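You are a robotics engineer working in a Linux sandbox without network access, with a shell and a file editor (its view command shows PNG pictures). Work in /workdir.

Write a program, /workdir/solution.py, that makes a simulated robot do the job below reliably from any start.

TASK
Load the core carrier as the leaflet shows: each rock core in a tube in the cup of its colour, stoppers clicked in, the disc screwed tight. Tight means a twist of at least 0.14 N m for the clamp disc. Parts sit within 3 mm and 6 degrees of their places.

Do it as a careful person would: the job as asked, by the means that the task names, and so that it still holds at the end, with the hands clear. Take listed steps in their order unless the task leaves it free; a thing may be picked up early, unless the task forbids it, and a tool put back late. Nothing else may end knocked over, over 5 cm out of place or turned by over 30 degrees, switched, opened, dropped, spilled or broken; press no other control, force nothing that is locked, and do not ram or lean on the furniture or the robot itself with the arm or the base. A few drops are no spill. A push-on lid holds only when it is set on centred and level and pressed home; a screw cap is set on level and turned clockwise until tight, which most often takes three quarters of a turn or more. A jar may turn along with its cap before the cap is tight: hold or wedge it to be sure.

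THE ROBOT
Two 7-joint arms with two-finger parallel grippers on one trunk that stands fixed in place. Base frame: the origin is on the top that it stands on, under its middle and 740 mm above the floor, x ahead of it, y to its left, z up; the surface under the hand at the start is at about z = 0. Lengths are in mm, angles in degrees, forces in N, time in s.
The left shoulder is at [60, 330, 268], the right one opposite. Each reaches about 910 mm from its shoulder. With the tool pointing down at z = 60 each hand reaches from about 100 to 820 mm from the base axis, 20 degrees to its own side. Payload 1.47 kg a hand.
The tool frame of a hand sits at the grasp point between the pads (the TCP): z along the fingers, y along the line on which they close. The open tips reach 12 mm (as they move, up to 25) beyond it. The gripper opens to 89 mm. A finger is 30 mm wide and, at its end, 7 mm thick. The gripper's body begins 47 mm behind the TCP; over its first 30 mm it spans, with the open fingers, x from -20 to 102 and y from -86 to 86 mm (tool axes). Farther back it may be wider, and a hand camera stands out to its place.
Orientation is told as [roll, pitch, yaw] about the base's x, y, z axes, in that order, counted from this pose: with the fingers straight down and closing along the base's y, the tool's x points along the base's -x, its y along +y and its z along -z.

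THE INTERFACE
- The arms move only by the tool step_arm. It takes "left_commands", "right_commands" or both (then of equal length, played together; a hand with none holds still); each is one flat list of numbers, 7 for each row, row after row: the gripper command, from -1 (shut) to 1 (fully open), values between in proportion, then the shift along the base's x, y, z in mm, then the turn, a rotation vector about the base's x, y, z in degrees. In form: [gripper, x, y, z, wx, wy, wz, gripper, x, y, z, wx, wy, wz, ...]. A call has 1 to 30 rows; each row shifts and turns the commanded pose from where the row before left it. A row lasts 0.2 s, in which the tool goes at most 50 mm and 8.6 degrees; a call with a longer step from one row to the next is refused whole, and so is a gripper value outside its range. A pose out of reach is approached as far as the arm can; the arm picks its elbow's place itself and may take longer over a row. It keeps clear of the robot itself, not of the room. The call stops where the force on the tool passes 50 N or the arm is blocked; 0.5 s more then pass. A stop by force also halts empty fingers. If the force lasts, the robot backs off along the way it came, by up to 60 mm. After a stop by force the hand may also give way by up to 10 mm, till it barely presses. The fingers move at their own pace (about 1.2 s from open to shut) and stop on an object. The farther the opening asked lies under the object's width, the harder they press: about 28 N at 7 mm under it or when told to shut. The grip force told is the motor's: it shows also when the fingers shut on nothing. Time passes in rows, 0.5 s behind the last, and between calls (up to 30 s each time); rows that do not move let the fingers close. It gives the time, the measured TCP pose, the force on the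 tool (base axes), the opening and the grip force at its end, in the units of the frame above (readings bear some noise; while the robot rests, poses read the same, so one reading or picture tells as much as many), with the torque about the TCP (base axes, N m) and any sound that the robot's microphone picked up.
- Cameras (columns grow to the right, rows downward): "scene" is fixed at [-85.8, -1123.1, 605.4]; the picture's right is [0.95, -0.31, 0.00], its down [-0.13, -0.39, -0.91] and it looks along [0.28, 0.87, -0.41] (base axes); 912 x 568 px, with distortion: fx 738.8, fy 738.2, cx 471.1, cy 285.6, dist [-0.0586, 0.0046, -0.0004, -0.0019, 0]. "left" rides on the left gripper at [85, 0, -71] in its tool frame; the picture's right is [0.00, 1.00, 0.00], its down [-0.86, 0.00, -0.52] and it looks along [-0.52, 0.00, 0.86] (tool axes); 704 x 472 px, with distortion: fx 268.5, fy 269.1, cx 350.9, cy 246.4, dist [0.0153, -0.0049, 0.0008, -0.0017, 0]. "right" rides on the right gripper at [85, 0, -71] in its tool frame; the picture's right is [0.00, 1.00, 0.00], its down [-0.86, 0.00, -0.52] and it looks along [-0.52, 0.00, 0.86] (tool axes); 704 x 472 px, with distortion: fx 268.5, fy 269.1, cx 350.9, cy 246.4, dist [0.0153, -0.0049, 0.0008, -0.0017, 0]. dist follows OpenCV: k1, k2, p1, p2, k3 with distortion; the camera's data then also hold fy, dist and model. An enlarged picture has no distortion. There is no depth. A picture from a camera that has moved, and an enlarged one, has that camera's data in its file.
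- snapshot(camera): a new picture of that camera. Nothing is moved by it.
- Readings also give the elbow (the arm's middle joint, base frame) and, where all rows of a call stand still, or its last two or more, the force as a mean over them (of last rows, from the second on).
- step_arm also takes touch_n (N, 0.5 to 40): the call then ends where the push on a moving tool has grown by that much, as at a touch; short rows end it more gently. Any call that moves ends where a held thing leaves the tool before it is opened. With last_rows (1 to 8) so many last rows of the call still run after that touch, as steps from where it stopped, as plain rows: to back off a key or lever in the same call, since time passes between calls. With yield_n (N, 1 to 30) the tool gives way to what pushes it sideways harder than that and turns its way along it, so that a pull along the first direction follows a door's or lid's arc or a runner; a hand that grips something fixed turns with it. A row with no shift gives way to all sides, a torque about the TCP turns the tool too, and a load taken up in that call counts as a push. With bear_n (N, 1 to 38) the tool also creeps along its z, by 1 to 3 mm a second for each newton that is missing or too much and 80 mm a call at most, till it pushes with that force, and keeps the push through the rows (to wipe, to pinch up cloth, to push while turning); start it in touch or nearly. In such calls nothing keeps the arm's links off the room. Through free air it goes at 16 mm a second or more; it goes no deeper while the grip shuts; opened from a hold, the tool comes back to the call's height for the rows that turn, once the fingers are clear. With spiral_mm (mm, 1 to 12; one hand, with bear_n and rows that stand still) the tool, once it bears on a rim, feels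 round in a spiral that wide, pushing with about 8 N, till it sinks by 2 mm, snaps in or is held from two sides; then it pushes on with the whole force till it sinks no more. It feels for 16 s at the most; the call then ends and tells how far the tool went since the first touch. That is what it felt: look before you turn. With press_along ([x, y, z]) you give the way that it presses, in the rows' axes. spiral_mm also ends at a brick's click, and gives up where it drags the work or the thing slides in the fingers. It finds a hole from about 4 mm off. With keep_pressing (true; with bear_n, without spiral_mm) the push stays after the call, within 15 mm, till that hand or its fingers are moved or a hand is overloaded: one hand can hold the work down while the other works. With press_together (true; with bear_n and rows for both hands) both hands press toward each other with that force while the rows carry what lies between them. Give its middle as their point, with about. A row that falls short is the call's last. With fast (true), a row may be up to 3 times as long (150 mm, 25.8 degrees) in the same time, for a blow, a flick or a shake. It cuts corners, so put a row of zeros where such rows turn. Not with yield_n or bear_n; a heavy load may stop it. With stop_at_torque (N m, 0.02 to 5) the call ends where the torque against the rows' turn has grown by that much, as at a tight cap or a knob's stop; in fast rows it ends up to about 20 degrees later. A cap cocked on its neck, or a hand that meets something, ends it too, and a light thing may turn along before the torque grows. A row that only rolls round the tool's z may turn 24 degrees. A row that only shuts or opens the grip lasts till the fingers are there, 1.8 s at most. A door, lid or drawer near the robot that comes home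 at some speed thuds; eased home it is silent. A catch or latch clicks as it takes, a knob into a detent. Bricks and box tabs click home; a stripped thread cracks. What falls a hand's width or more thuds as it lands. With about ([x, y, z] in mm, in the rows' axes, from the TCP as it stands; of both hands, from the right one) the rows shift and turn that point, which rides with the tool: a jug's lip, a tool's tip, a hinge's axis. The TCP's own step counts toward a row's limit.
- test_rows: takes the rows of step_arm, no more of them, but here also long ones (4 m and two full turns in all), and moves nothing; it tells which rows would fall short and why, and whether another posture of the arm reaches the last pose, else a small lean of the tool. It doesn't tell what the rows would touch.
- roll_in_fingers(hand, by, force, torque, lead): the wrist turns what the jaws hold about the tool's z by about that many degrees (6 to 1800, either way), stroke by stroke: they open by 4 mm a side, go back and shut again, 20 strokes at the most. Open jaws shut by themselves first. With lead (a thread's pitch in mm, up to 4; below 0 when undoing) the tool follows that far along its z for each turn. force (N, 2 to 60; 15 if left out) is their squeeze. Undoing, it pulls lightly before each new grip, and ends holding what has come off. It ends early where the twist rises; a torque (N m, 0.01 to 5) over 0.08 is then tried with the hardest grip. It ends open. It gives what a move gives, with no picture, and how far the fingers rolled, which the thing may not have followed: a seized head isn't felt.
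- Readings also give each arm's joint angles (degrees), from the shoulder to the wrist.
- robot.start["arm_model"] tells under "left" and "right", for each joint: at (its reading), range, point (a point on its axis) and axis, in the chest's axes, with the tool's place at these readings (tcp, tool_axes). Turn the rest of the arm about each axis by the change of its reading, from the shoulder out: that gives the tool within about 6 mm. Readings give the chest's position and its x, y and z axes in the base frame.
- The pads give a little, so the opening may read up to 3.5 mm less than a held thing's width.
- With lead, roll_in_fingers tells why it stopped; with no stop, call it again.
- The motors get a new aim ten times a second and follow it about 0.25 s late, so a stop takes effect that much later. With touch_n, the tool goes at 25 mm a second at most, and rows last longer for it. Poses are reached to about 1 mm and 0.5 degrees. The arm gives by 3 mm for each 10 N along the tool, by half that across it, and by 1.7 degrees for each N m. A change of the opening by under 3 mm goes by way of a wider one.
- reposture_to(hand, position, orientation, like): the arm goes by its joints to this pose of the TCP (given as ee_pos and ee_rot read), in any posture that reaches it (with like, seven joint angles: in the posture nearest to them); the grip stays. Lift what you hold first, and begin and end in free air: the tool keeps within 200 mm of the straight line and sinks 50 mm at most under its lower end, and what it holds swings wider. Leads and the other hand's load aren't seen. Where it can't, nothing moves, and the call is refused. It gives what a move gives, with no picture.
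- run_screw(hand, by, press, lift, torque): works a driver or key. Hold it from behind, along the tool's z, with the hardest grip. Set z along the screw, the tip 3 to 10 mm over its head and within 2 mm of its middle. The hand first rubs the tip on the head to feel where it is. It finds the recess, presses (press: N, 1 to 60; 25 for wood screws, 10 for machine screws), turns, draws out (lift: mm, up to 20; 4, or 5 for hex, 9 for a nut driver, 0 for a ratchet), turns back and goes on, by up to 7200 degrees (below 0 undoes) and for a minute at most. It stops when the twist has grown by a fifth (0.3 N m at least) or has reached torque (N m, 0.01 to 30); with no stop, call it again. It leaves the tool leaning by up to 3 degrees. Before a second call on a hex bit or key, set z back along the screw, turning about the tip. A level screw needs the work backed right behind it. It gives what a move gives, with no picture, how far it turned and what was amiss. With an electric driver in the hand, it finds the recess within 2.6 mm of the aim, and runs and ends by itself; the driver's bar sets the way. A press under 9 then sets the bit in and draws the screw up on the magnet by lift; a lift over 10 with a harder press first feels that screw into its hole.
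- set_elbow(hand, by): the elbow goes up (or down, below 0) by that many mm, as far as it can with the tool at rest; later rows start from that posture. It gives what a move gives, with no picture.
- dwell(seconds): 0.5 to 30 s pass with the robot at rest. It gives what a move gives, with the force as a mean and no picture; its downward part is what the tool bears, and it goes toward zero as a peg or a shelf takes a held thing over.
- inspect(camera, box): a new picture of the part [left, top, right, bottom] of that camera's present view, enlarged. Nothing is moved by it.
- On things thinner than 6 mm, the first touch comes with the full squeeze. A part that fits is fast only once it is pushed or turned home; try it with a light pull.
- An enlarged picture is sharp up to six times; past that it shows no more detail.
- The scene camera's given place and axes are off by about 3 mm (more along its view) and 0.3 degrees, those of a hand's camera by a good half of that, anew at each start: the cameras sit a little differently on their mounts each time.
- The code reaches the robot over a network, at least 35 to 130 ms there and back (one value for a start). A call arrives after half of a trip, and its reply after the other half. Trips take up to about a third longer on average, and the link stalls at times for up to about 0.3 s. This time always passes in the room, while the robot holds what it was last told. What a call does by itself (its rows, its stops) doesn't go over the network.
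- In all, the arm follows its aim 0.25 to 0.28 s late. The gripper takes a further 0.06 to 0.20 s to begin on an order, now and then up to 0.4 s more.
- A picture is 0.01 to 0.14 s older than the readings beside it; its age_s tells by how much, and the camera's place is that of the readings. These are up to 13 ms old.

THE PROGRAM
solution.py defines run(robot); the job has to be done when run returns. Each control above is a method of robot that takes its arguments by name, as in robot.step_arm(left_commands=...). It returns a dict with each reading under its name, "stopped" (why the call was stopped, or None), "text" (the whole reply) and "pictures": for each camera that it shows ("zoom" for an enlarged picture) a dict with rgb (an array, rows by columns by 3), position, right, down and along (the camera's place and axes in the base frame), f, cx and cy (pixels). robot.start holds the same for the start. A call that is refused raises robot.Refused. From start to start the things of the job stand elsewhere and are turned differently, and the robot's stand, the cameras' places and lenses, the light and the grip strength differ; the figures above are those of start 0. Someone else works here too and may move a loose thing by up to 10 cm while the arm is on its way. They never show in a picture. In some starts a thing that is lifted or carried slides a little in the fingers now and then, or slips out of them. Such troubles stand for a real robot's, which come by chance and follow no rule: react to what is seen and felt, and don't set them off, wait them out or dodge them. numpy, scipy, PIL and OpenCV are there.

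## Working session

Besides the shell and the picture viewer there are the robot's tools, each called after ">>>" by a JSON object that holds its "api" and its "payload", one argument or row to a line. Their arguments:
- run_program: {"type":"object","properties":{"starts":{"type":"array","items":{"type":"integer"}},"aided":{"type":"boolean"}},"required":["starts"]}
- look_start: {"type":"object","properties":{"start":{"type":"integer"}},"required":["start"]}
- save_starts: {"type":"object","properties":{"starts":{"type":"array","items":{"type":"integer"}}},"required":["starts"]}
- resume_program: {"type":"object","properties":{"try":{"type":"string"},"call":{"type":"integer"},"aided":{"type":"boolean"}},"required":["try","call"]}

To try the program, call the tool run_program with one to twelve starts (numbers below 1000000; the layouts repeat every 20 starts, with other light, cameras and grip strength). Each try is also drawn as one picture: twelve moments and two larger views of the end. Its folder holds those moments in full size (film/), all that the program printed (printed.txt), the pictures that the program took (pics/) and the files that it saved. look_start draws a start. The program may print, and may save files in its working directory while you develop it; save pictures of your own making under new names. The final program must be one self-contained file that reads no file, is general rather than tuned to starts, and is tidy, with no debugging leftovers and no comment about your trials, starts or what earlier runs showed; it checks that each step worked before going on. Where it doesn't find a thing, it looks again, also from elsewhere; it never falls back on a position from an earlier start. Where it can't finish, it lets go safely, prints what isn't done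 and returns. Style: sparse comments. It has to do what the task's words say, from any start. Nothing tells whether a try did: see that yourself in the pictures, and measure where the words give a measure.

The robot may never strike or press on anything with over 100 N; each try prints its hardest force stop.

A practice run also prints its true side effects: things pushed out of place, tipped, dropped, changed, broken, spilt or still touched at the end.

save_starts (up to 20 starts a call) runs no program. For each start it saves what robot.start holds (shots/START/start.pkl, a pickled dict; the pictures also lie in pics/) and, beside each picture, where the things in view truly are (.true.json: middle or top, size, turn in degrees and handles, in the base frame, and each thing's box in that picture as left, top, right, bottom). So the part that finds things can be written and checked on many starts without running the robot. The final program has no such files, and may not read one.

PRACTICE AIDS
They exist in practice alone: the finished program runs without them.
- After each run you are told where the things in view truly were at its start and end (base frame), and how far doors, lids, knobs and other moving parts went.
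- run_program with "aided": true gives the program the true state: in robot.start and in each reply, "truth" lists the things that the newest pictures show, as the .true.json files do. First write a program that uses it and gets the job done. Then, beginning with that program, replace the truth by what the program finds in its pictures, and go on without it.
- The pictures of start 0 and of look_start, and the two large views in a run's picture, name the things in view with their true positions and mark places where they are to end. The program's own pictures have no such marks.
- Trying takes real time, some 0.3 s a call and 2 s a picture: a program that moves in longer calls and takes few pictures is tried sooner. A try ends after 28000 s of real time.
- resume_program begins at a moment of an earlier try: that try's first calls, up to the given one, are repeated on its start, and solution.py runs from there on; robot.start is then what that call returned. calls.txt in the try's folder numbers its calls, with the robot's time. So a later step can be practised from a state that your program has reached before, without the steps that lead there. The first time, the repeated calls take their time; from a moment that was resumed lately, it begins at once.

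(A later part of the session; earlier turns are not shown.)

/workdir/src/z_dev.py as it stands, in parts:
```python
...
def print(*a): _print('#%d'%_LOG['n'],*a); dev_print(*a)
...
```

>>> {"api": "run_program", "payload": {
  "starts": [121,122,123,124,125,126,127,128,129,130]
}}

```text
start 121: the program ran to its end; ended at 971 s after 720 calls; force stops 0; side effects: none; picture: runs/050_start121/film.png
truly, at the start (base frame, mm): core tube middle [164.0, -70.0, 29.0], turned -167.0 degrees; red rock core middle [245.0, -183.0, 22.0], turned -169.0 degrees; core tube middle [246.0, -3.0, 29.0], turned 34.0 degrees; black rock core middle [358.0, -170.0, 22.0], turned -143.0 degrees; core tube middle [413.0, -14.0, 29.0], turned -92.0 degrees; white rock core middle [401.0, 29.0, 22.0], turned 111.0 degrees; core tube middle [441.0, -79.0, 29.0], turned -16.0 degrees; green rock core middle [51.0, -90.0, 22.0], turned -103.0 degrees; tube stopper middle [151.0, 0.0, 10.0], turned -174.0 degrees; tube stopper middle [89.0, 102.0, 10.0], turned 41.0 degrees; tube stopper middle [282.0, 126.0, 10.0], turned -64.0 degrees; tube stopper middle [458.0, -168.0, 10.0], turned 141.0 degrees; clamp disc middle [511.0, -319.0, 12.0], turned 54.0 degrees; core carrier leaflet middle [604.0, -17.0, 133.0], turned -89.0 degrees
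truly, at the end (base frame, mm): core tube middle [351.0, -25.0, 35.0], turned 162.0 degrees; red rock core middle [351.0, -76.0, 32.0], turned 128.0 degrees; core tube middle [299.0, -24.0, 35.0], turned 109.0 degrees; black rock core middle [351.0, -25.0, 32.0], turned -117.0 degrees; core tube middle [351.0, -75.0, 35.0], turned 150.0 degrees; white rock core middle [298.0, -24.0, 32.0], turned 169.0 degrees; core tube middle [300.0, -75.0, 35.0], turned -2.0 degrees; green rock core middle [300.0, -76.0, 32.0], turned -9.0 degrees; tube stopper middle [351.0, -75.0, 67.0], turned -159.0 degrees; tube stopper middle [300.0, -75.0, 67.0], turned -19.0 degrees; tube stopper middle [299.0, -24.0, 67.0], turned 156.0 degrees; tube stopper middle [351.0, -25.0, 67.0], turned 171.0 degrees; clamp disc middle [325.0, -50.0, 88.0], turned 83.0 degrees
Trying again: the stopper is not between the fingers
Trying again: the stopper slipped out of the fingers
Trying again: the stopper is not as it was
Trying again: the disc slipped out of the fingers
The carrier is loaded and clamped.

start 122: the program ran to its end; ended at 632 s after 465 calls; force stops 0; side effects: none; picture: runs/050_start122/film.png
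truly, at the start (base frame, mm): core tube middle [147.0, -96.0, 29.0], turned -82.0 degrees; red rock core middle [448.0, -220.0, 22.0], turned 123.0 degrees; core tube middle [422.0, 24.0, 29.0], turned 122.0 degrees; black rock core middle [268.0, -162.0, 22.0], turned 17.0 degrees; core tube middle [368.0, 53.0, 29.0], turned 104.0 degrees; white rock core middle [448.0, -133.0, 22.0], turned -72.0 degrees; core tube middle [94.0, 48.0, 29.0], turned -25.0 degrees; green rock core middle [223.0, -44.0, 22.0], turned 19.0 degrees; tube stopper middle [277.0, 48.0, 10.0], turned -122.0 degrees; tube stopper middle [268.0, 217.0, 10.0], turned 138.0 degrees; tube stopper middle [485.0, 41.0, 10.0], turned 100.0 degrees; tube stopper middle [407.0, 106.0, 10.0], turned -75.0 degrees; clamp disc middle [311.0, -331.0, 12.0], turned -46.0 degrees; core carrier leaflet middle [614.0, -50.0, 133.0], turned -90.0 degrees
truly, at the end (base frame, mm): core tube middle [350.0, -76.0, 35.0], turned -58.0 degrees; core tube middle [300.0, -76.0, 35.0], turned 122.0 degrees; black rock core middle [351.0, -25.0, 32.0], turned -22.0 degrees; core tube middle [351.0, -24.0, 35.0], turned 103.0 degrees; white rock core middle [299.0, -25.0, 32.0], turned 11.0 degrees; core tube middle [299.0, -24.0, 35.0], turned -69.0 degrees; green rock core middle [300.0, -77.0, 32.0], turned -26.0 degrees; tube stopper middle [351.0, -24.0, 67.0], turned -137.0 degrees; tube stopper middle [299.0, -24.0, 67.0], turned 13.0 degrees; tube stopper middle [350.0, -76.0, 67.0], turned 85.0 degrees; tube stopper middle [300.0, -76.0, 67.0], turned -75.0 degrees; clamp disc middle [325.0, -50.0, 88.0], turned 0.0 degrees
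The carrier is loaded and clamped.

start 123: the program ran to its end; ended at 928 s after 747 calls; force stops 0; side effects: none; picture: runs/050_start123/film.png
truly, at the start (base frame, mm): core tube middle [230.0, 244.0, 29.0], turned 25.0 degrees; red rock core middle [229.0, -164.0, 22.0], turned -35.0 degrees; core tube middle [143.0, 175.0, 29.0], turned -65.0 degrees; black rock core middle [426.0, -235.0, 22.0], turned 87.0 degrees; core tube middle [43.0, -121.0, 29.0], turned 64.0 degrees; white rock core middle [358.0, -32.0, 22.0], turned 125.0 degrees; core tube middle [365.0, 31.0, 29.0], turned -53.0 degrees; green rock core middle [265.0, -213.0, 22.0], turned -127.0 degrees; tube stopper middle [286.0, 173.0, 10.0], turned -55.0 degrees; tube stopper middle [190.0, 26.0, 10.0], turned 40.0 degrees; tube stopper middle [309.0, 26.0, 10.0], turned 154.0 degrees; tube stopper middle [451.0, 238.0, 10.0], turned 176.0 degrees; clamp disc middle [236.0, -321.0, 12.0], turned 106.0 degrees; core carrier leaflet middle [564.0, -50.0, 133.0], turned -90.0 degrees
truly, at the end (base frame, mm): core tube middle [250.0, -24.0, 35.0], turned -125.0 degrees; red rock core middle [300.0, -76.0, 32.0], turned -25.0 degrees; core tube middle [300.0, -75.0, 35.0], turned 99.0 degrees; core tube middle [250.0, -75.0, 35.0], turned -37.0 degrees; green rock core middle [249.0, -75.0, 32.0], turned -168.0 degrees; tube stopper middle [300.0, -75.0, 67.0], turned -70.0 degrees; tube stopper middle [250.0, -24.0, 67.0], turned 55.0 degrees; tube stopper middle [301.0, -24.0, 67.0], turned -85.0 degrees; tube stopper middle [250.0, -75.0, 67.0], turned 56.0 degrees; clamp disc middle [275.0, -50.0, 88.0], turned 107.0 degrees
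Trying again: the white is not seen in its place
Trying again: reposture_to was refused: it found no way there; nothing moved
Trying again: reposture_to was refused: it found no way there; nothing moved
Trying again: reposture_to was refused: it found no way there; nothing moved
Trying again: reposture_to was refused: it found no way there; nothing moved
Trying again: reposture_to was refused: it found no way there; nothing moved
Trying again: reposture_to was refused: it found no way there; nothing moved
Trying again: reposture_to was refused: it found no way there; nothing moved
Trying again: reposture_to was refused: it found no way there; nothing moved
Trying again: reposture_to was refused: it found no way there; nothing moved
The carrier is loaded and clamped.

start 124: the program ran to its end; ended at 791 s after 594 calls; force stops 0; side effects: none; picture: runs/050_start124/film.png
truly, at the start (base frame, mm): core tube middle [180.0, 297.0, 29.0], turned -132.0 degrees; red rock core middle [342.0, -80.0, 22.0], turned -13.0 degrees; core tube middle [368.0, 390.0, 29.0], turned -106.0 degrees; black rock core middle [103.0, -103.0, 22.0], turned 101.0 degrees; core tube middle [241.0, 216.0, 29.0], turned -129.0 degrees; white rock core middle [440.0, -90.0, 22.0], turned 107.0 degrees; core tube middle [255.0, 291.0, 29.0], turned 147.0 degrees; green rock core middle [155.0, -31.0, 22.0], turned 158.0 degrees; tube stopper middle [351.0, 450.0, 10.0], turned 101.0 degrees; tube stopper middle [522.0, 270.0, 10.0], turned 69.0 degrees; tube stopper middle [433.0, 130.0, 10.0], turned 161.0 degrees; tube stopper middle [196.0, 111.0, 10.0], turned -112.0 degrees; clamp disc middle [409.0, -273.0, 12.0], turned 58.0 degrees; core carrier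 leaflet middle [611.0, -8.0, 133.0], turned -89.0 degrees
truly, at the end (base frame, mm): core tube middle [300.0, 25.0, 35.0], turned 108.0 degrees; red rock core middle [350.0, 25.0, 32.0], turned 6.0 degrees; core tube middle [350.0, 24.0, 35.0], turned -171.0 degrees; black rock core middle [350.0, 76.0, 32.0], turned 179.0 degrees; core tube middle [350.0, 76.0, 35.0], turned -26.0 degrees; white rock core middle [300.0, 76.0, 32.0], turned 96.0 degrees; core tube middle [300.0, 76.0, 35.0], turned 121.0 degrees; green rock core middle [300.0, 25.0, 32.0], turned 138.0 degrees; tube stopper middle [350.0, 24.0, 67.0], turned 41.0 degrees; tube stopper middle [300.0, 25.0, 67.0], turned -51.0 degrees; tube stopper middle [300.0, 76.0, 67.0], turned 146.0 degrees; tube stopper middle [350.0, 76.0, 67.0], turned -7.0 degrees; clamp disc middle [325.0, 50.0, 88.0], turned 77.0 degrees
Trying again: the tube slipped out of the fingers
The carrier is loaded and clamped.

start 125: the program ran to its end; ended at 635 s after 471 calls; force stops 0; side effects: none; picture: runs/050_start125/film.png
truly, at the start (base frame, mm): core tube middle [292.0, 62.0, 29.0], turned 131.0 degrees; red rock core middle [229.0, -319.0, 22.0], turned -179.0 degrees; core tube middle [383.0, 29.0, 29.0], turned -143.0 degrees; black rock core middle [279.0, -359.0, 22.0], turned 166.0 degrees; core tube middle [420.0, 304.0, 29.0], turned 167.0 degrees; white rock core middle [159.0, -24.0, 22.0], turned -147.0 degrees; core tube middle [310.0, 359.0, 29.0], turned -136.0 degrees; green rock core middle [222.0, 96.0, 22.0], turned 143.0 degrees; tube stopper middle [174.0, 293.0, 10.0], turned -54.0 degrees; tube stopper middle [374.0, 83.0, 10.0], turned 1.0 degrees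; tube stopper middle [441.0, -91.0, 10.0], turned -130.0 degrees; tube stopper middle [426.0, 86.0, 10.0], turned 72.0 degrees; clamp disc middle [318.0, -219.0, 12.0], turned -113.0 degrees; core carrier leaflet middle [614.0, -50.0, 133.0], turned -90.0 degrees
truly, at the end (base frame, mm): core tube middle [299.0, -75.0, 35.0], turned 116.0 degrees; red rock core middle [350.0, -76.0, 32.0], turned 152.0 degrees; black rock core middle [350.0, -25.0, 32.0], turned -148.0 degrees; core tube middle [351.0, -76.0, 35.0], turned 122.0 degrees; white rock core middle [299.0, -24.0, 32.0], turned -135.0 degrees; core tube middle [299.0, -25.0, 35.0], turned 179.0 degrees; green rock core middle [299.0, -75.0, 32.0], turned 98.0 degrees; tube stopper middle [299.0, -25.0, 67.0], turned -84.0 degrees; tube stopper middle [299.0, -75.0, 67.0], turned 1.0 degrees; tube stopper middle [351.0, -76.0, 67.0], turned 162.0 degrees; clamp disc middle [325.0, -50.0, 88.0], turned -102.0 degrees
The carrier is loaded and clamped.

start 126: the program ran to its end; ended at 776 s after 567 calls; force stops 0; side effects: none; picture: runs/050_start126/film.png
truly, at the start (base frame, mm): core tube middle [355.0, 247.0, 29.0], turned -64.0 degrees; red rock core middle [333.0, -278.0, 22.0], turned 99.0 degrees; black rock core middle [344.0, -157.0, 22.0], turned 4.0 degrees; core tube middle [455.0, 151.0, 29.0], turned -51.0 degrees; white rock core middle [356.0, -47.0, 22.0], turned -177.0 degrees; core tube middle [464.0, 298.0, 29.0], turned -71.0 degrees; green rock core middle [404.0, -94.0, 22.0], turned -22.0 degrees; tube stopper middle [201.0, 88.0, 10.0], turned -132.0 degrees; tube stopper middle [382.0, 166.0, 10.0], turned -126.0 degrees; tube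 stopper middle [324.0, 128.0, 10.0], turned 66.0 degrees; tube stopper middle [405.0, 84.0, 10.0], turned 57.0 degrees; clamp disc middle [168.0, -134.0, 12.0], turned -162.0 degrees; core carrier leaflet middle [610.0, 64.0, 133.0], turned -88.0 degrees
truly, at the end (base frame, mm): core tube middle [351.0, 25.0, 35.0], turned -94.0 degrees; red rock core middle [352.0, 24.0, 32.0], turned -179.0 degrees; core tube middle [300.0, 24.0, 35.0], turned -18.0 degrees; black rock core middle [351.0, 75.0, 32.0], turned -47.0 degrees; core tube middle [300.0, 76.0, 35.0], turned -80.0 degrees; white rock core middle [300.0, 75.0, 32.0], turned -175.0 degrees; core tube middle [351.0, 76.0, 35.0], turned -41.0 degrees; green rock core middle [300.0, 24.0, 32.0], turned -81.0 degrees; tube stopper middle [351.0, 76.0, 67.0], turned -162.0 degrees; tube stopper middle [300.0, 76.0, 67.0], turned -141.0 degrees; tube stopper middle [300.0, 24.0, 67.0], turned 35.0 degrees; tube stopper middle [351.0, 25.0, 67.0], turned 147.0 degrees; clamp disc middle [325.0, 50.0, 88.0], turned -132.0 degrees
Trying again: the black slipped out of the fingers
The carrier is loaded and clamped.

start 127: the program ran to its end; ended at 768 s after 597 calls; force stops 0; side effects: none; picture: runs/050_start127/film.png
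truly, at the start (base frame, mm): core tube middle [353.0, 171.0, 29.0], turned 84.0 degrees; red rock core middle [54.0, -144.0, 22.0], turned -60.0 degrees; core tube middle [337.0, 90.0, 29.0], turned 85.0 degrees; black rock core middle [259.0, -139.0, 22.0], turned -29.0 degrees; core tube middle [181.0, 332.0, 29.0], turned 74.0 degrees; white rock core middle [155.0, 78.0, 22.0], turned -155.0 degrees; core tube middle [385.0, 248.0, 29.0], turned -22.0 degrees; green rock core middle [153.0, -154.0, 22.0], turned 156.0 degrees; tube stopper middle [307.0, 415.0, 10.0], turned -123.0 degrees; tube stopper middle [262.0, 214.0, 10.0], turned 170.0 degrees; tube stopper middle [212.0, 94.0, 10.0], turned -107.0 degrees; tube stopper middle [149.0, -76.0, 10.0], turned 75.0 degrees; clamp disc middle [234.0, -307.0, 12.0], turned -162.0 degrees; core carrier leaflet middle [540.0, -36.0, 133.0], turned -92.0 degrees
truly, at the end (base frame, mm): core tube middle [301.0, 26.0, 35.0], turned 84.0 degrees; core tube middle [250.0, -26.0, 35.0], turned 89.0 degrees; black rock core middle [300.0, 25.0, 32.0], turned -11.0 degrees; core tube middle [250.0, 25.0, 35.0], turned 30.0 degrees; white rock core middle [250.0, 26.0, 32.0], turned -134.0 degrees; green rock core middle [250.0, -26.0, 32.0], turned 160.0 degrees; tube stopper middle [300.0, -26.0, 67.0], turned 177.0 degrees; tube stopper middle [250.0, 25.0, 67.0], turned 155.0 degrees; tube stopper middle [250.0, -26.0, 67.0], turned -137.0 degrees; tube stopper middle [301.0, 26.0, 67.0], turned 45.0 degrees; clamp disc middle [275.0, 0.0, 88.0], turned -118.0 degrees
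Trying again: the white slipped out of the fingers
Trying again: the stopper is not between the fingers
Trying again: the left hand fell 9 mm short: None
The carrier is loaded and clamped.

start 128: the program ran to its end; ended at 706 s after 535 calls; force stops 0; side effects: none; picture: runs/050_start128/film.png
truly, at the start (base frame, mm): core tube middle [364.0, 15.0, 29.0], turned 166.0 degrees; core tube middle [298.0, -26.0, 29.0], turned -95.0 degrees; black rock core middle [438.0, -241.0, 22.0], turned -84.0 degrees; core tube middle [363.0, 177.0, 29.0], turned 90.0 degrees; white rock core middle [298.0, -337.0, 22.0], turned 39.0 degrees; core tube middle [454.0, -154.0, 29.0], turned 44.0 degrees; green rock core middle [207.0, -21.0, 22.0], turned -82.0 degrees; tube stopper middle [468.0, 141.0, 10.0], turned 108.0 degrees; tube stopper middle [401.0, -55.0, 10.0], turned -36.0 degrees; tube stopper middle [200.0, 39.0, 10.0], turned 147.0 degrees; tube stopper middle [250.0, 104.0, 10.0], turned 141.0 degrees; clamp disc middle [97.0, -116.0, 12.0], turned 46.0 degrees; core carrier leaflet middle [610.0, -124.0, 133.0], turned -93.0 degrees
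truly, at the end (base frame, mm): core tube middle [300.0, -175.0, 35.0], turned 151.0 degrees; red rock core middle [351.0, -175.0, 32.0], turned -40.0 degrees; core tube middle [299.0, -124.0, 35.0], turned 176.0 degrees; black rock core middle [351.0, -125.0, 32.0], turned -73.0 degrees; core tube middle [350.0, -176.0, 35.0], turned 165.0 degrees; white rock core middle [299.0, -124.0, 32.0], turned 18.0 degrees; core tube middle [351.0, -124.0, 35.0], turned 44.0 degrees; green rock core middle [299.0, -175.0, 32.0], turned -117.0 degrees; tube stopper middle [299.0, -124.0, 67.0], turned 106.0 degrees; tube stopper middle [351.0, -124.0, 67.0], turned -35.0 degrees; tube stopper middle [300.0, -175.0, 67.0], turned 117.0 degrees; clamp disc middle [325.0, -150.0, 88.0], turned 35.0 degrees
Trying again: the stopper slipped out of the fingers
The carrier is loaded and clamped.

start 129: the program ran to its end; ended at 670 s after 474 calls; force stops 0; side effects: none; picture: runs/050_start129/film.png
truly, at the start (base frame, mm): core tube middle [403.0, 216.0, 29.0], turned 172.0 degrees; red rock core middle [459.0, 27.0, 22.0], turned 32.0 degrees; core tube middle [353.0, 99.0, 29.0], turned 113.0 degrees; black rock core middle [341.0, 168.0, 22.0], turned -66.0 degrees; core tube middle [185.0, 253.0, 29.0], turned -59.0 degrees; white rock core middle [399.0, -207.0, 22.0], turned -21.0 degrees; core tube middle [302.0, -133.0, 29.0], turned 114.0 degrees; green rock core middle [285.0, -204.0, 22.0], turned -80.0 degrees; tube stopper middle [204.0, -1.0, 10.0], turned 36.0 degrees; tube stopper middle [254.0, 253.0, 10.0], turned 109.0 degrees; tube stopper middle [405.0, -1.0, 10.0], turned -10.0 degrees; tube stopper middle [416.0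, -68.0, 10.0], turned 161.0 degrees; clamp disc middle [336.0, -319.0, 12.0], turned -168.0 degrees; core carrier leaflet middle [614.0, 62.0, 133.0], turned -88.0 degrees
truly, at the end (base frame, mm): core tube middle [351.0, -25.0, 35.0], turned 142.0 degrees; red rock core middle [350.0, -25.0, 32.0], turned 10.0 degrees; core tube middle [299.0, -25.0, 35.0], turned 97.0 degrees; black rock core middle [350.0, 25.0, 32.0], turned -136.0 degrees; core tube middle [300.0, 25.0, 35.0], turned -74.0 degrees; white rock core middle [299.0, 25.0, 32.0], turned 74.0 degrees; core tube middle [350.0, 25.0, 35.0], turned 115.0 degrees; green rock core middle [300.0, -26.0, 32.0], turned -60.0 degrees; tube stopper middle [350.0, 25.0, 67.0], turned 21.0 degrees; tube stopper middle [351.0, -25.0, 67.0], turned 169.0 degrees; tube stopper middle [300.0, 25.0, 67.0], turned 110.0 degrees; tube stopper middle [299.0, -25.0, 67.0], turned 177.0 degrees; clamp disc middle [325.0, 0.0, 88.0], turned 99.0 degrees
The carrier is loaded and clamped.

start 130: the program ran to its end; ended at 664 s after 466 calls; force stops 0; side effects: none; picture: runs/050_start130/film.png
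truly, at the start (base frame, mm): core tube middle [177.0, 273.0, 29.0], turned 142.0 degrees; red rock core middle [249.0, 159.0, 22.0], turned 167.0 degrees; core tube middle [198.0, 214.0, 29.0], turned -64.0 degrees; black rock core middle [299.0, 125.0, 22.0], turned 171.0 degrees; core tube middle [239.0, 437.0, 29.0], turned -117.0 degrees; white rock core middle [269.0, -75.0, 22.0], turned 32.0 degrees; core tube middle [195.0, -65.0, 29.0], turned 78.0 degrees; green rock core middle [429.0, -25.0, 22.0], turned -62.0 degrees; tube stopper middle [303.0, 297.0, 10.0], turned 103.0 degrees; tube stopper middle [301.0, 352.0, 10.0], turned 31.0 degrees; tube stopper middle [383.0, 48.0, 10.0], turned -72.0 degrees; tube stopper middle [340.0, 220.0, 10.0], turned -68.0 degrees; clamp disc middle [285.0, -292.0, 12.0], turned 10.0 degrees; core carrier leaflet middle [570.0, 57.0, 133.0], turned -91.0 degrees
truly, at the end (base frame, mm): core tube middle [249.0, 76.0, 35.0], turned 127.0 degrees; core tube middle [250.0, 25.0, 35.0], turned 25.0 degrees; tube stopper middle [300.0, 76.0, 67.0], turned 13.0 degrees; tube stopper middle [250.0, 25.0, 67.0], turned -104.0 degrees; tube stopper middle [300.0, 25.0, 67.0], turned -72.0 degrees; tube stopper middle [249.0, 76.0, 67.0], turned -98.0 degrees; clamp disc middle [275.0, 50.0, 88.0], turned 55.0 degrees
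The carrier is loaded and clamped.
```

```bash
cd /workdir; cat ends.py; ls runs/050_start123 runs/050_start123/film; ls runs/050_start123/pics | wc -l; cat runs/050_start123/printed.txt
```

```text
import sys,cv2,glob,numpy as np,json,os
ims=[]
for d in sys.argv[1:]:
    f=sorted(glob.glob(d+'/pics/*zoom.png'),key=lambda f:int(os.path.basename(f).split('_')[0]))[-1]
    a=cv2.resize(cv2.imread(f),(450,300),interpolation=cv2.INTER_AREA)
    film=cv2.imread(d+'/film.png'); b=cv2.resize(film[400:600,960:1280],(480,300),interpolation=cv2.INTER_CUBIC)
    im=np.hstack([a,b]); cv2.putText(im,d.split('/')[-1],(5,22),0,0.7,(255,255,255),2); ims.append(im)
if len(ims)%2: ims.append(0*ims[0])
cv2.imwrite('/workdir/pics/z.png',np.vstack([np.hstack(ims[i:i+2]) for i in range(0,len(ims),2)]))
runs/050_start123:
calls.txt
film
film.png
pics
printed.txt
solution.py

runs/050_start123/film:
00_0s.png
01_34s.png
02_71s.png
03_109s.png
04_153s.png
05_215s.png
06_302s.png
07_424s.png
08_590s.png
09_693s.png
10_808s.png
11_928s.png
212
Trying again: the white is not seen in its place
Trying again: reposture_to was refused: it found no way there; nothing moved
Trying again: reposture_to was refused: it found no way there; nothing moved
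Trying again: reposture_to was refused: it found no way there; nothing moved
Trying again: reposture_to was refused: it found no way there; nothing moved
Trying again: reposture_to was refused: it found no way there; nothing moved
Trying again: reposture_to was refused: it found no way there; nothing moved
Trying again: reposture_to was refused: it found no way there; nothing moved
Trying again: reposture_to was refused: it found no way there; nothing moved
Trying again: reposture_to was refused: it found no way there; nothing moved
The carrier is loaded and clamped.
```

```bash
cd /workdir && python - <<'E'
import re
L=[l.split() for l in open('runs/050_start123/calls.txt')]
ab={'step_arm':'.','test_rows':'t','snapshot':'S','inspect':'I','reposture_to':'R','roll_in_fingers':'W'}
for i in range(0,len(L),75):
    print(L[i][0],L[i][1],''.join(ab.get(l[3],'?') for l in L[i:i+75]))
E
grep -v -E "^[0-9]+ [0-9.]+ s (step_arm|test_rows|snapshot|inspect|reposture_to|roll_in_fingers)$" runs/050_start123/calls.txt | head; ls runs/050_start123/pics | grep png | tr '\n' ' '
```

```text
1 1.0 ..R...R....S..S..S..S....S..S..S..S.t...It.Rt...It...It.Rt...It.Rt...It...I
76 109.1 tt....S.I...I.t...I......Itt....S.I.....I.t...I.......Itt....S.I...I.t...I.
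151 197.6 .........Itt....S.I......I.t...I............It.Rtt....S.I...I.t...I.....Itt
226 285.4 ....S.I....I.t...I......It.Rt....It...It...It..t..St..St.Rt..St..St.Rt..t..
301 367.3 St..St..St..Stt...I......tttttttttttttttttttttttttttttttttttt...t...t..tttt
376 413.6 tt.t..tttttt..t..t..t..ttt..ttttttttttttt..t..t..St.Rt.Rt..t..St..St..St..S
451 476.7 t....It..Rtttt....It..Rtttt.Rt....It.Rt....It....It.Rt...It...Itt....S.I...
526 607.9 ..I.t...I..........Itt....S.I....I.t...I..........Itt....S.I...I.t...I.....
601 690.3 Itt....S.I....I.t...I.......Itt....S.I...I..t...I..........Itt....S.I....I.
676 774.4 t...I..........Itt....S.I.....I..t...I.......WW...It.R
000_left.png 000_right.png 000_scene.png 015_left.png 018_left.png 022_left.png 025_left.png 031_right.png 035_right.png 038_right.png 042_right.png 050_zoom.png 060_zoom.png 066_zoom.png 076_zoom.png 086_zoom.png 092_zoom.png 101_right.png 103_zoom.png 108_zoom.png 115_zoom.png 123_zoom.png 131_right.png 133_zoom.png 140_zoom.png 147_zoom.png 156_zoom.png 164_right.png 166_zoom.png 170_zoom.png 177_zoom.png 189_zoom.png 196_right.png 199_zoom.png 206_zoom.png 213_zoom.png 227_zoom.png 238_right.png 240_zoom.png 244_zoom.png 251_zoom.png 257_zoom.png 265_right.png 267_zoom.png 272_zoom.png 279_zoom.png 286_zoom.png 296_zoom.png 301_zoom.png 306_zoom.png 314_right.png 318_right.png 325_right.png 329_right.png 340_left.png 344_left.png 348_left.png 352_left.png 359_zoom.png 486_left.png 499_right.png 503_right.png 507_right.png 512_right.png 518_zoom.png 532_zoom.png 549_zoom.png 559_zoom.png 565_zoom.png 573_zoom.png 579_zoom.png 586_left.png 588_zoom.png 594_zoom.png 600_zoom.png 612_zoom.png 619_left.png 621_zoom.png 626_zoom.png 632_zoom.png 644_zoom.png 651_left.png 653_zoom.png 657_zoom.png 663_zoom.png 669_zoom.png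 677_left.png 679_zoom.png 684_zoom.png 690_zoom.png 698_zoom.png 706_left.png 708_zoom.png 712_zoom.png 719_zoom.png 730_zoom.png 737_left.png 739_zoom.png 745_zoom.png 751_zoom.png 762_zoom.png 769_left.png 771_zoom.png 778_zoom.png 785_zoom.png 800_zoom.png 
```

```bash
cd /workdir && cat src/f_find.py
```

```text
# ---------------------------------------------------------------- finding things

class Plan:
    """Several views laid over level planes, on a grid of the table."""
    STEP = 2.5

    def __init__(self, views, low, high):
        self.views, self.layers = views, {}
        x, y = (np.arange(a, b, self.STEP) for a, b in zip(low, high))
        self.grid = np.dstack([*np.meshgrid(x, y, indexing="ij"), np.zeros((len(x), len(y)))])

    def layer(self, z):
        if z not in self.layers:
            self.layers[z] = np.stack([view.labels_at(self.grid + z * Z) for view in self.views])
        return self.layers[z]

    def spread(self, image, inner, outer):
        a = np.arange(-int(outer / self.STEP), int(outer / self.STEP) + 1) * self.STEP
        r = np.hypot(*np.meshgrid(a, a))
        kernel = ((r >= inner) & (r <= outer)).astype(np.float32)
        return cv2.filter2D(image.astype(np.float32), -1, kernel / kernel.sum(), borderType=cv2.BORDER_CONSTANT)

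    def share(self, label, z, inner, outer):
        """The share of a ring at height z that has this label, over all views that see it."""
        layer = self.layer(z)
        seen = self.spread((layer > 0).sum(0), inner, outer)
        return self.spread((layer == label).sum(0), inner, outer) / seen.clip(0.6)

    def bare(self):
        """Where the table top itself was seen."""
        return (self.layer(0) == LABELS.index("table")).sum(0) > 0.3 * (self.layer(0) > 0).sum(0)

    def peaks(self, image, least, apart):
        tops = (image == ndimage.maximum_filter(image, int(apart / self.STEP))) & (image > least)
        found = []
        for i, j in sorted(np.argwhere(tops), key=lambda ij: -image[tuple(ij)]):
            if all(gap(self.grid[i, j], p) > apart / 2 for p in found):
                found.append(self.grid[i, j])
        return found


def find_carrier(plan):
    rims = {colour: plan.share(label_of(colour), 26, 14.5, 19.5) for colour in CUPS}
    best = (0, None, None)
    for yaw in range(0, 360, 4):
        total = 1
        for colour, at in CUPS.items():
            offset = np.round((turn(Z, yaw) @ at)[:2] / plan.STEP).astype(int)
            total = total * np.roll(rims[colour], -offset, (0, 1))
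        at = np.unravel_index(total.argmax(), total.shape)
        best = max(best, (total[at] ** 0.25, plan.grid[at], wrap(yaw)), key=lambda b: b[0])
    return best[1:] if best[0] > 0.35 else None


def find_table(plan):
    """The lines [a, b, c] that bound the table top, where a x + b y + c < 0."""
    patches, _ = ndimage.label(ndimage.binary_opening(plan.bare(), iterations=2))
    largest = patches == np.bincount(patches[patches > 0], minlength=2).argmax()
    return ConvexHull(plan.grid[largest][:, :2]).equations


def find_leaflet(plan):
    """The middle of the leaflet's foot, a pale line 420 mm long behind bare table, and its yaw."""
    bare = plan.bare().astype(np.float32)
    pale = plan.share(LABELS.index("grey"), 0, 0, 3) * (1 - bare)
    half, best = int(210 / plan.STEP), (0, None, None)
    for yaw in np.arange(-20, 20.1, 1):
        kernel = np.zeros((2 * half + 1,) * 2, np.float32)
        dx, dy = (np.round(half * f(np.radians(yaw))).astype(int) for f in (np.sin, np.cos))
        cv2.line(kernel, (half - dy, half + dx), (half + dy, half - dx), 1.0)
        step = np.roll(pale, -2, 0) * np.roll(bare, 2, 0)
        total = cv2.filter2D(step, -1, kernel / kernel.sum(), borderType=cv2.BORDER_CONSTANT)
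        total[:np.searchsorted(plan.grid[:, 0, 0], 200)] = 0
        total *= plan.spread(pale, 0, 3).clip(0.99) * np.roll(plan.spread(pale, 0, 30), -16, 0).clip(0.3, 0.5) * 2
        at = np.unravel_index(total.argmax(), total.shape)
        best = max(best, (total[at], plan.grid[at], yaw), key=lambda b: b[0])
    return best[1:] if best[0] > 0.3 else None


def label_share(view, body, label, blockers=()):
    """How much of the body's middle shows this label in the view; None if it is not in sight."""
    shape = body.shape
    heights = {TUBE: (2, 3) if abs(body.axis[2]) > 0.9 else (8, 54),
               DISC: (3, 4), CORE: (4, 43), STOPPER: (10, 18)}[shape]
    r = 32 if shape is DISC else 0.55 * shape.radius
    local = np.array([r * heading(a) + z * Z for a in range(0, 360, 45) for z in np.linspace(*heights, 4)])
    points = local @ body.frame.T + body.origin
    labels = view.labels_at(points)
    for blocker in blockers:
        labels[blocker.hides(points, view.eye)] = 0
    if (labels > 0).mean() < 0.4:
        return None
    return float((labels == label).sum() / (labels > 0).sum())


def seen_empty(view, body):
    return view.scale(body.middle) > 0.5 and (label_share(view, body, LABELS.index("table")) or 0) > 0.75


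def confirm(views, body, reach, blockers):
    """The body where the nearest views agree on its outline, scored by outline and colour."""
    views = [view for view in views if view.labels_at(body.spheres()[:, :3]).any()]
    views.sort(key=lambda view: np.linalg.norm(view.eye - body.middle))
    near = [b for b in blockers if gap(b.middle, body.middle) < 150]
    outlines = [o for o in (Outline(view, [body], near) for view in views[:5]) if o.seen > 0.6][:3]
    if not outlines:
        return body
    a = np.linspace(-reach, reach, 2 * min(reach, 13) + 1)
    shifts = np.array([(i, j, 0) for i in a for j in a])
    scores = [o.match(o.points + shifts[:, None], 0.6).reshape(len(a), -1) for o in outlines]
    loose = np.sort([ndimage.maximum_filter(s, 3).ravel() for s in scores], axis=0)[-2:].mean(0)
    best = (loose + np.mean(scores, axis=0).ravel()).argmax()
    body = body.placed(shifts[best])
    shares = sorted(label_share(o.view, body, label_of(body.kind), near) or 0 for o in outlines)
    body.score = float(loose[best] * min(1, np.mean(shares[-2:]) / 0.6))
    body.detail = outlines[0].view.focal[0] / np.linalg.norm(outlines[0].view.eye - body.middle)
    return body


def credible(body):
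    return body.score > (0.38 if body.shape is TUBE else 0.5)


def find_parts(plan, allowed, blockers):
    """All parts that stand upright at allowed places."""
    bare, found = plan.bare(), []
    for kind, shape in SHAPES.items():
        label = label_of(kind)
        if shape is TUBE:
            colour = (plan.share(label, 4, 0, 11) + plan.share(label, 56, 10.5, 14.5)) / 2 + 0.1
        elif shape is DISC:
            colour = plan.share(label, 4, 26, 44)
        else:
            heights = (4, 18, 43) if shape is CORE else (12, 18)
            colour = np.mean([plan.share(label, z, 0, shape.radius) for z in heights], axis=0)
        colour *= plan.spread(bare, shape.radius + 5, shape.radius + 12) > 0.2
        for p in [p for p in plan.peaks(colour, 0.35, 25) if allowed(p)][:25]:
            found.append(confirm(plan.views, resting(kind, p), 7, blockers))
    return separate(filter(credible, found), lambda b: b.score)


def identify(views, kind, p, blockers, reach=6):
    """A part near p, in those of its resting poses which the views may show; the best first."""
    shape, found = SHAPES[kind], []
    for elevation in RESTS[shape]:
        azimuths = [0] if abs(elevation) == 90 else range(0, 180 if shape is CORE else 360, 10)
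        tried = [confirm(views, resting(kind, p, elevation, a), reach, blockers) for a in azimuths]
        best = max(tried, key=lambda b: b.score)
        found += [best] + sorted((b for b in tried if b.axis @ best.axis < 0.5), key=lambda b: b.score)[-1:]
    lying = [b for b in found if abs(b.axis[2]) < 0.99]
    turned = [confirm(views, b.turned(turn(Z, a)), 2, blockers) for b in lying for a in (-3, 3)]
    return distinct(found + turned)


def distinct(bodies):
    """The best of each group of bodies in much the same pose; the best first."""
    kept = []
    for body in sorted(bodies, key=lambda b: -b.score):
        if all(body.axis @ b.axis < 0.95 or np.linalg.norm(body.middle - b.middle) > 8 for b in kept):
            kept.append(body)
    return kept


def lookalikes(kind):
    return [other for other in SHAPES if label_of(other) == label_of(kind)]


def recognise(views, body, blockers, reach):
    """The part on the table that near views show best at about this body's place."""
    guesses = [b for kind in lookalikes(body.kind) for b in identify(views, kind, body.middle, blockers, reach)[:4]]
    found = [locate(views, b, 0, blockers) for b in guesses if b.score > 0.15]
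    dev_print("recognise", body.kind, body.middle, [(b.kind, round(b.tilt), round(b.score, 2)) for b in found])  # DEV
    return max(found, key=lambda b: b.score, default=replace(body, score=0.0))


def scrutinise(views, body, known):
    """The same for views from several sides, which also tell a part that leans or lies on others."""
    blind = [view.without_edges(known) for view in views]
    flat = weighed(blind, recognise(blind, body, known, 12), known)
    if len(views) < 2:
        return flat
    best = max((weighed(blind, locate(blind, b, 0, known, True), known) for b in (flat, body)), key=lambda b: b.score)
    if best.score < 0.45:
        best = max(best, find_astray(views, body, 24, [body.middle[2]], known), key=lambda b: b.score)
        flat = max(flat, weighed(blind, recognise(blind, best, known, 8), known), key=lambda b: b.score)
    dev_print("free", best.tilt, best.middle, best.score)  # DEV
    alike = best.axis @ flat.axis > 0.996 and np.linalg.norm(best.middle - flat.middle) < 4.5
    return flat if flat.score > 0 and (alike or flat.score > best.score - 0.03) else best


def weighed(views, body, known):
    """The body with its score cut if its colour is wrong, and to nothing if it could not rest so."""
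    shares = [label_share(view, body, label_of(body.kind), known) for view in views]
    colour = max([share for share in shares if share is not None and body.shape is not TUBE], default=1)
    return replace(body, score=body.score * min(1, 0.4 + colour) * can_rest(body, known))


def convincing(body):
    return body.score > (0.28 if body.studied else 0.36)


def find_astray(views, part, reach, heights, known):
    """The best fit of a part in any pose round its place, e.g. leaning on others."""
    shape, found = part.shape, []
    views = [view.without_edges(known) for view in views]
    a = np.arange(-reach, reach + 1, 2.0)
    axes = [turn(Z, azimuth) @ turn(Y, tilt) @ Z for tilt in range(0, 91 if shape is CORE else 181, 15)
            for azimuth in np.linspace(0, 360, round(24 * np.sin(np.radians(tilt))) or 1, endpoint=False)]
    for z in heights:
        middle = at_height(part.middle, z)
        grid = middle + np.stack(np.meshgrid(a, a, np.arange(-12, 13, 3.0)), -1).reshape(len(a), -1, 3)
        places = [view.project(grid) for view in views]
        for axis in axes:
            body = replace(part, origin=middle - axis * shape.height / 2, axis=axis)
            match = np.mean([Outline(view, [body]).match_all(middle, uv) for view, uv in zip(views, places)], axis=0)
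            body = replace(body.placed(grid.reshape(-1, 3)[match.argmax()] - middle), score=match.max())
            found.append(body)
    found = islice((body for body in distinct(found) if can_rest(body, known, 6)), 14)
    found = [weighed(views, locate(views, body, 0, known, True), known) for body in found]
    dev_print("astray", part.kind, [(b.middle.round().tolist(), round(b.tilt), round(b.score, 2)) for b in distinct(found)[:5]])  # DEV
    return max(found, key=lambda b: b.score, default=replace(part, score=0.0))


def find_fallen(plan, kind, allowed, blockers):
    """What may be a part of this kind in any resting pose, at the patches of its colour in the plan."""
    shape = SHAPES[kind]
    patches = (plan.share(label_of(kind), 4 if shape is DISC else shape.radius, 0, 3) > 0.6) & allowed(plan.grid)
    spots = plan.peaks(plan.spread(patches, 0, 1.3 * shape.radius) + plan.spread(patches, 0, 30), 0.3, 40)
    found = [identify(plan.views, kind, p, blockers, 5 + shape.height // 4)[0] for p in spots[:8]]
    dev_print("fallen", kind, [(b.middle.round().tolist(), round(b.tilt), round(b.score, 2)) for b in found])  # DEV
    return [body for body in separate(found, lambda b: b.score) if body.score > 0.2][:4]


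def separate(bodies, merit):
    """Of bodies that overlap, the best."""
    kept = []
    for body in sorted(bodies, key=merit, reverse=True):
        if all(gap(body.middle, b.middle) > 0.85 * (body.shape.radius + b.shape.radius) for b in kept):
            kept.append(body)
    return kept
```

```bash
cd /workdir && python - <<'E'
import cv2,numpy as np
d='runs/050_start123/pics/'
ns=[267,279,286,296,301,306,359,518,532,549,559,565,573,579,600,612]
ims=[]
for n in ns:
    a=cv2.resize(cv2.imread(d+'%03d_zoom.png'%n),(400,268),interpolation=cv2.INTER_AREA); cv2.putText(a,str(n),(5,22),0,0.7,(255,255,255),2); ims.append(a)
cv2.imwrite('pics/z.png',np.vstack([np.hstack(ims[i:i+4]) for i in range(0,16,4)]))
E
```

```text
(no output)
```

View /workdir/pics/z.png

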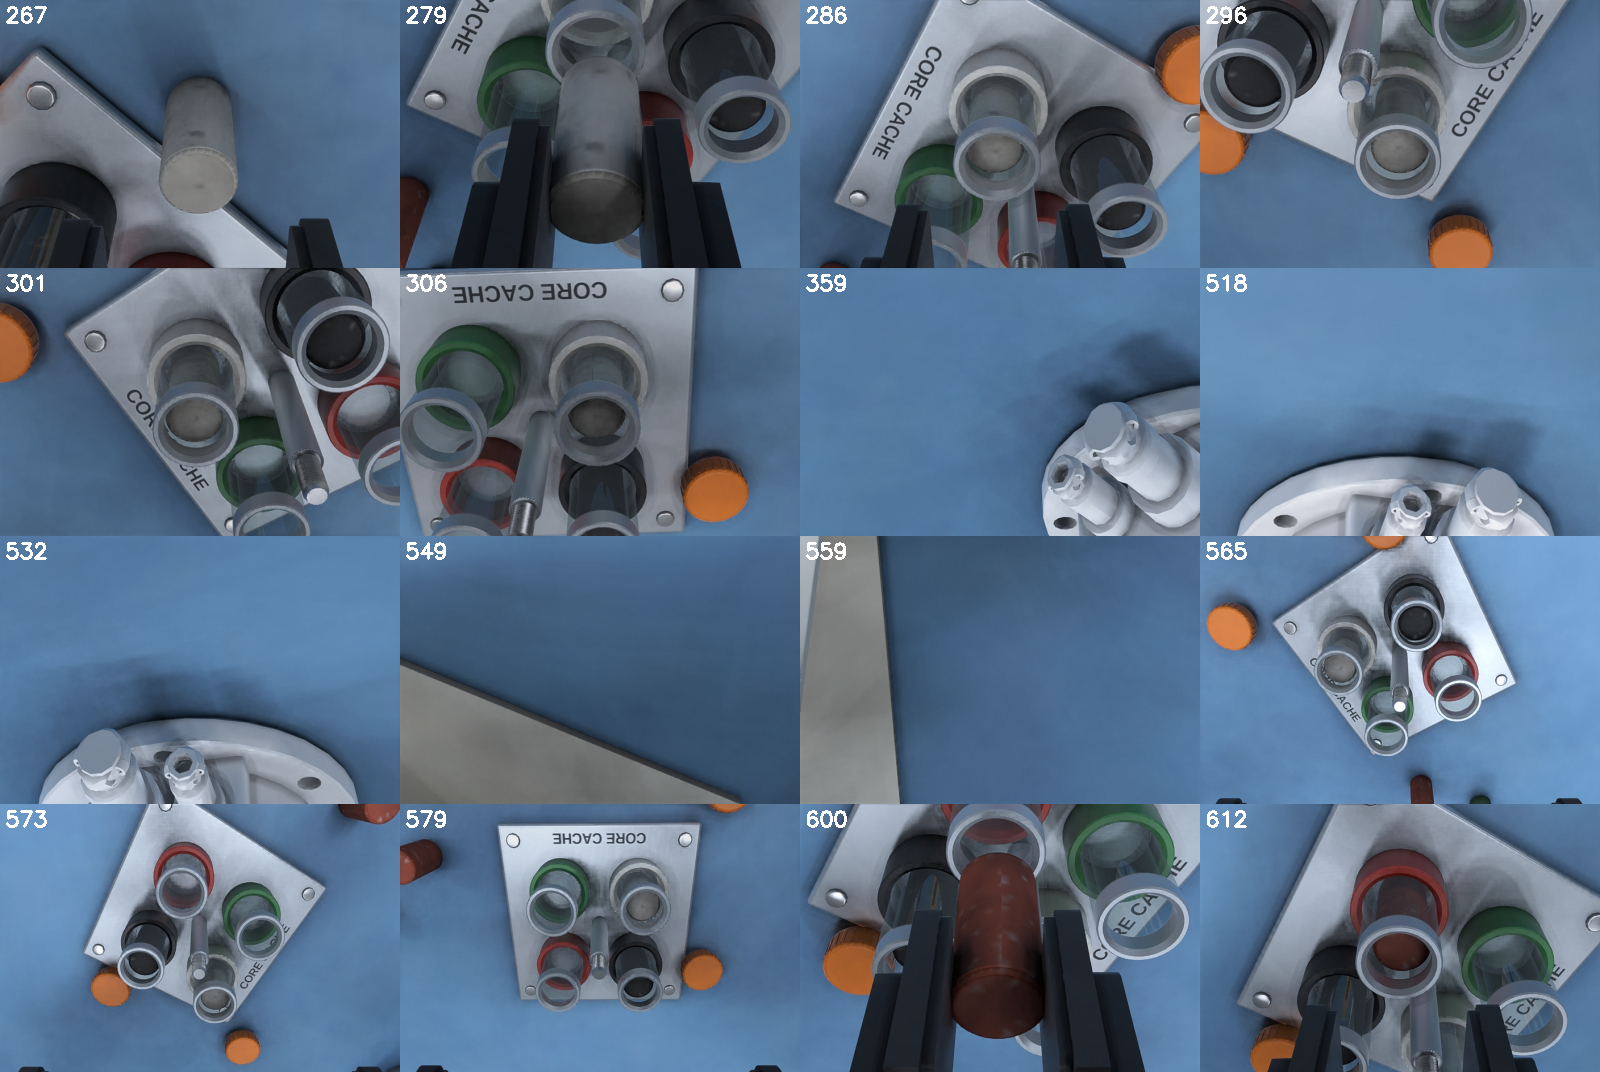

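```bash
cd /workdir && cat > chk.py <<'E'
# last zoom picture before the first stopper is fetched is hard to know: show the zooms round the 4th core and the last one
import sys,cv2,glob,os,numpy as np
rows=[]
for d in sys.argv[1:]:
    fs=sorted(glob.glob(d+'/pics/*zoom.png'),key=lambda f:int(os.path.basename(f).split('_')[0]))
    def orange(f):
        a=cv2.imread(f).astype(float)+4; h,w=a.shape[:2]; a=a[h//2-20:h//2+20,w//2-20:w//2+20]
        return ((np.log(a[...,2]/a[...,1])>0.35)&(np.log(a[...,1]/a[...,0])>0.45)).mean()
    i=next(k for k,f in enumerate(fs) if k>20 and orange(f)>0.6)
    ims=[]
    for f in (fs[i-9],fs[i-5],fs[i-1],fs[-1]):
        a=cv2.resize(cv2.imread(f),(360,240),interpolation=cv2.INTER_AREA); cv2.putText(a,d[-3:]+' '+os.path.basename(f)[:3],(5,22),0,0.7,(255,255,255),2); ims.append(a)
    rows.append(np.hstack(ims))
cv2.imwrite('pics/z.png',np.vstack(rows))
E
python chk.py runs/050_start122 runs/050_start125 runs/050_start127 runs/050_start130; grep -h "seated" runs/0[1-4]*/trace.txt | awk '$3=="white"{print $4}' | sort -n | tr '\n' ' '; echo; for c in black red green; do grep -h "seated" runs/0[1-4]*/trace.txt | awk -v c=$c '$3==c{print $4}' | sort -n | head -12 | tr '\n' ' '; echo; done
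```

```text
white white white white white white white white white 0.12 0.28 0.35 0.38 0.40 0.46 0.48 0.49 0.50 0.52 0.54 0.55 0.55 0.55 0.55 0.56 0.56 0.56 0.57 0.57 0.58 0.58 0.58 0.59 0.59 0.60 0.60 0.60 0.61 0.61 0.63 0.63 0.63 0.66 0.68 
black black black black black black black black 0.65 0.66 0.66 0.66 
red red red red red red red red 0.19 0.22 0.22 0.31 
green green green green green green green green green 0.63 0.63 0.64 
```

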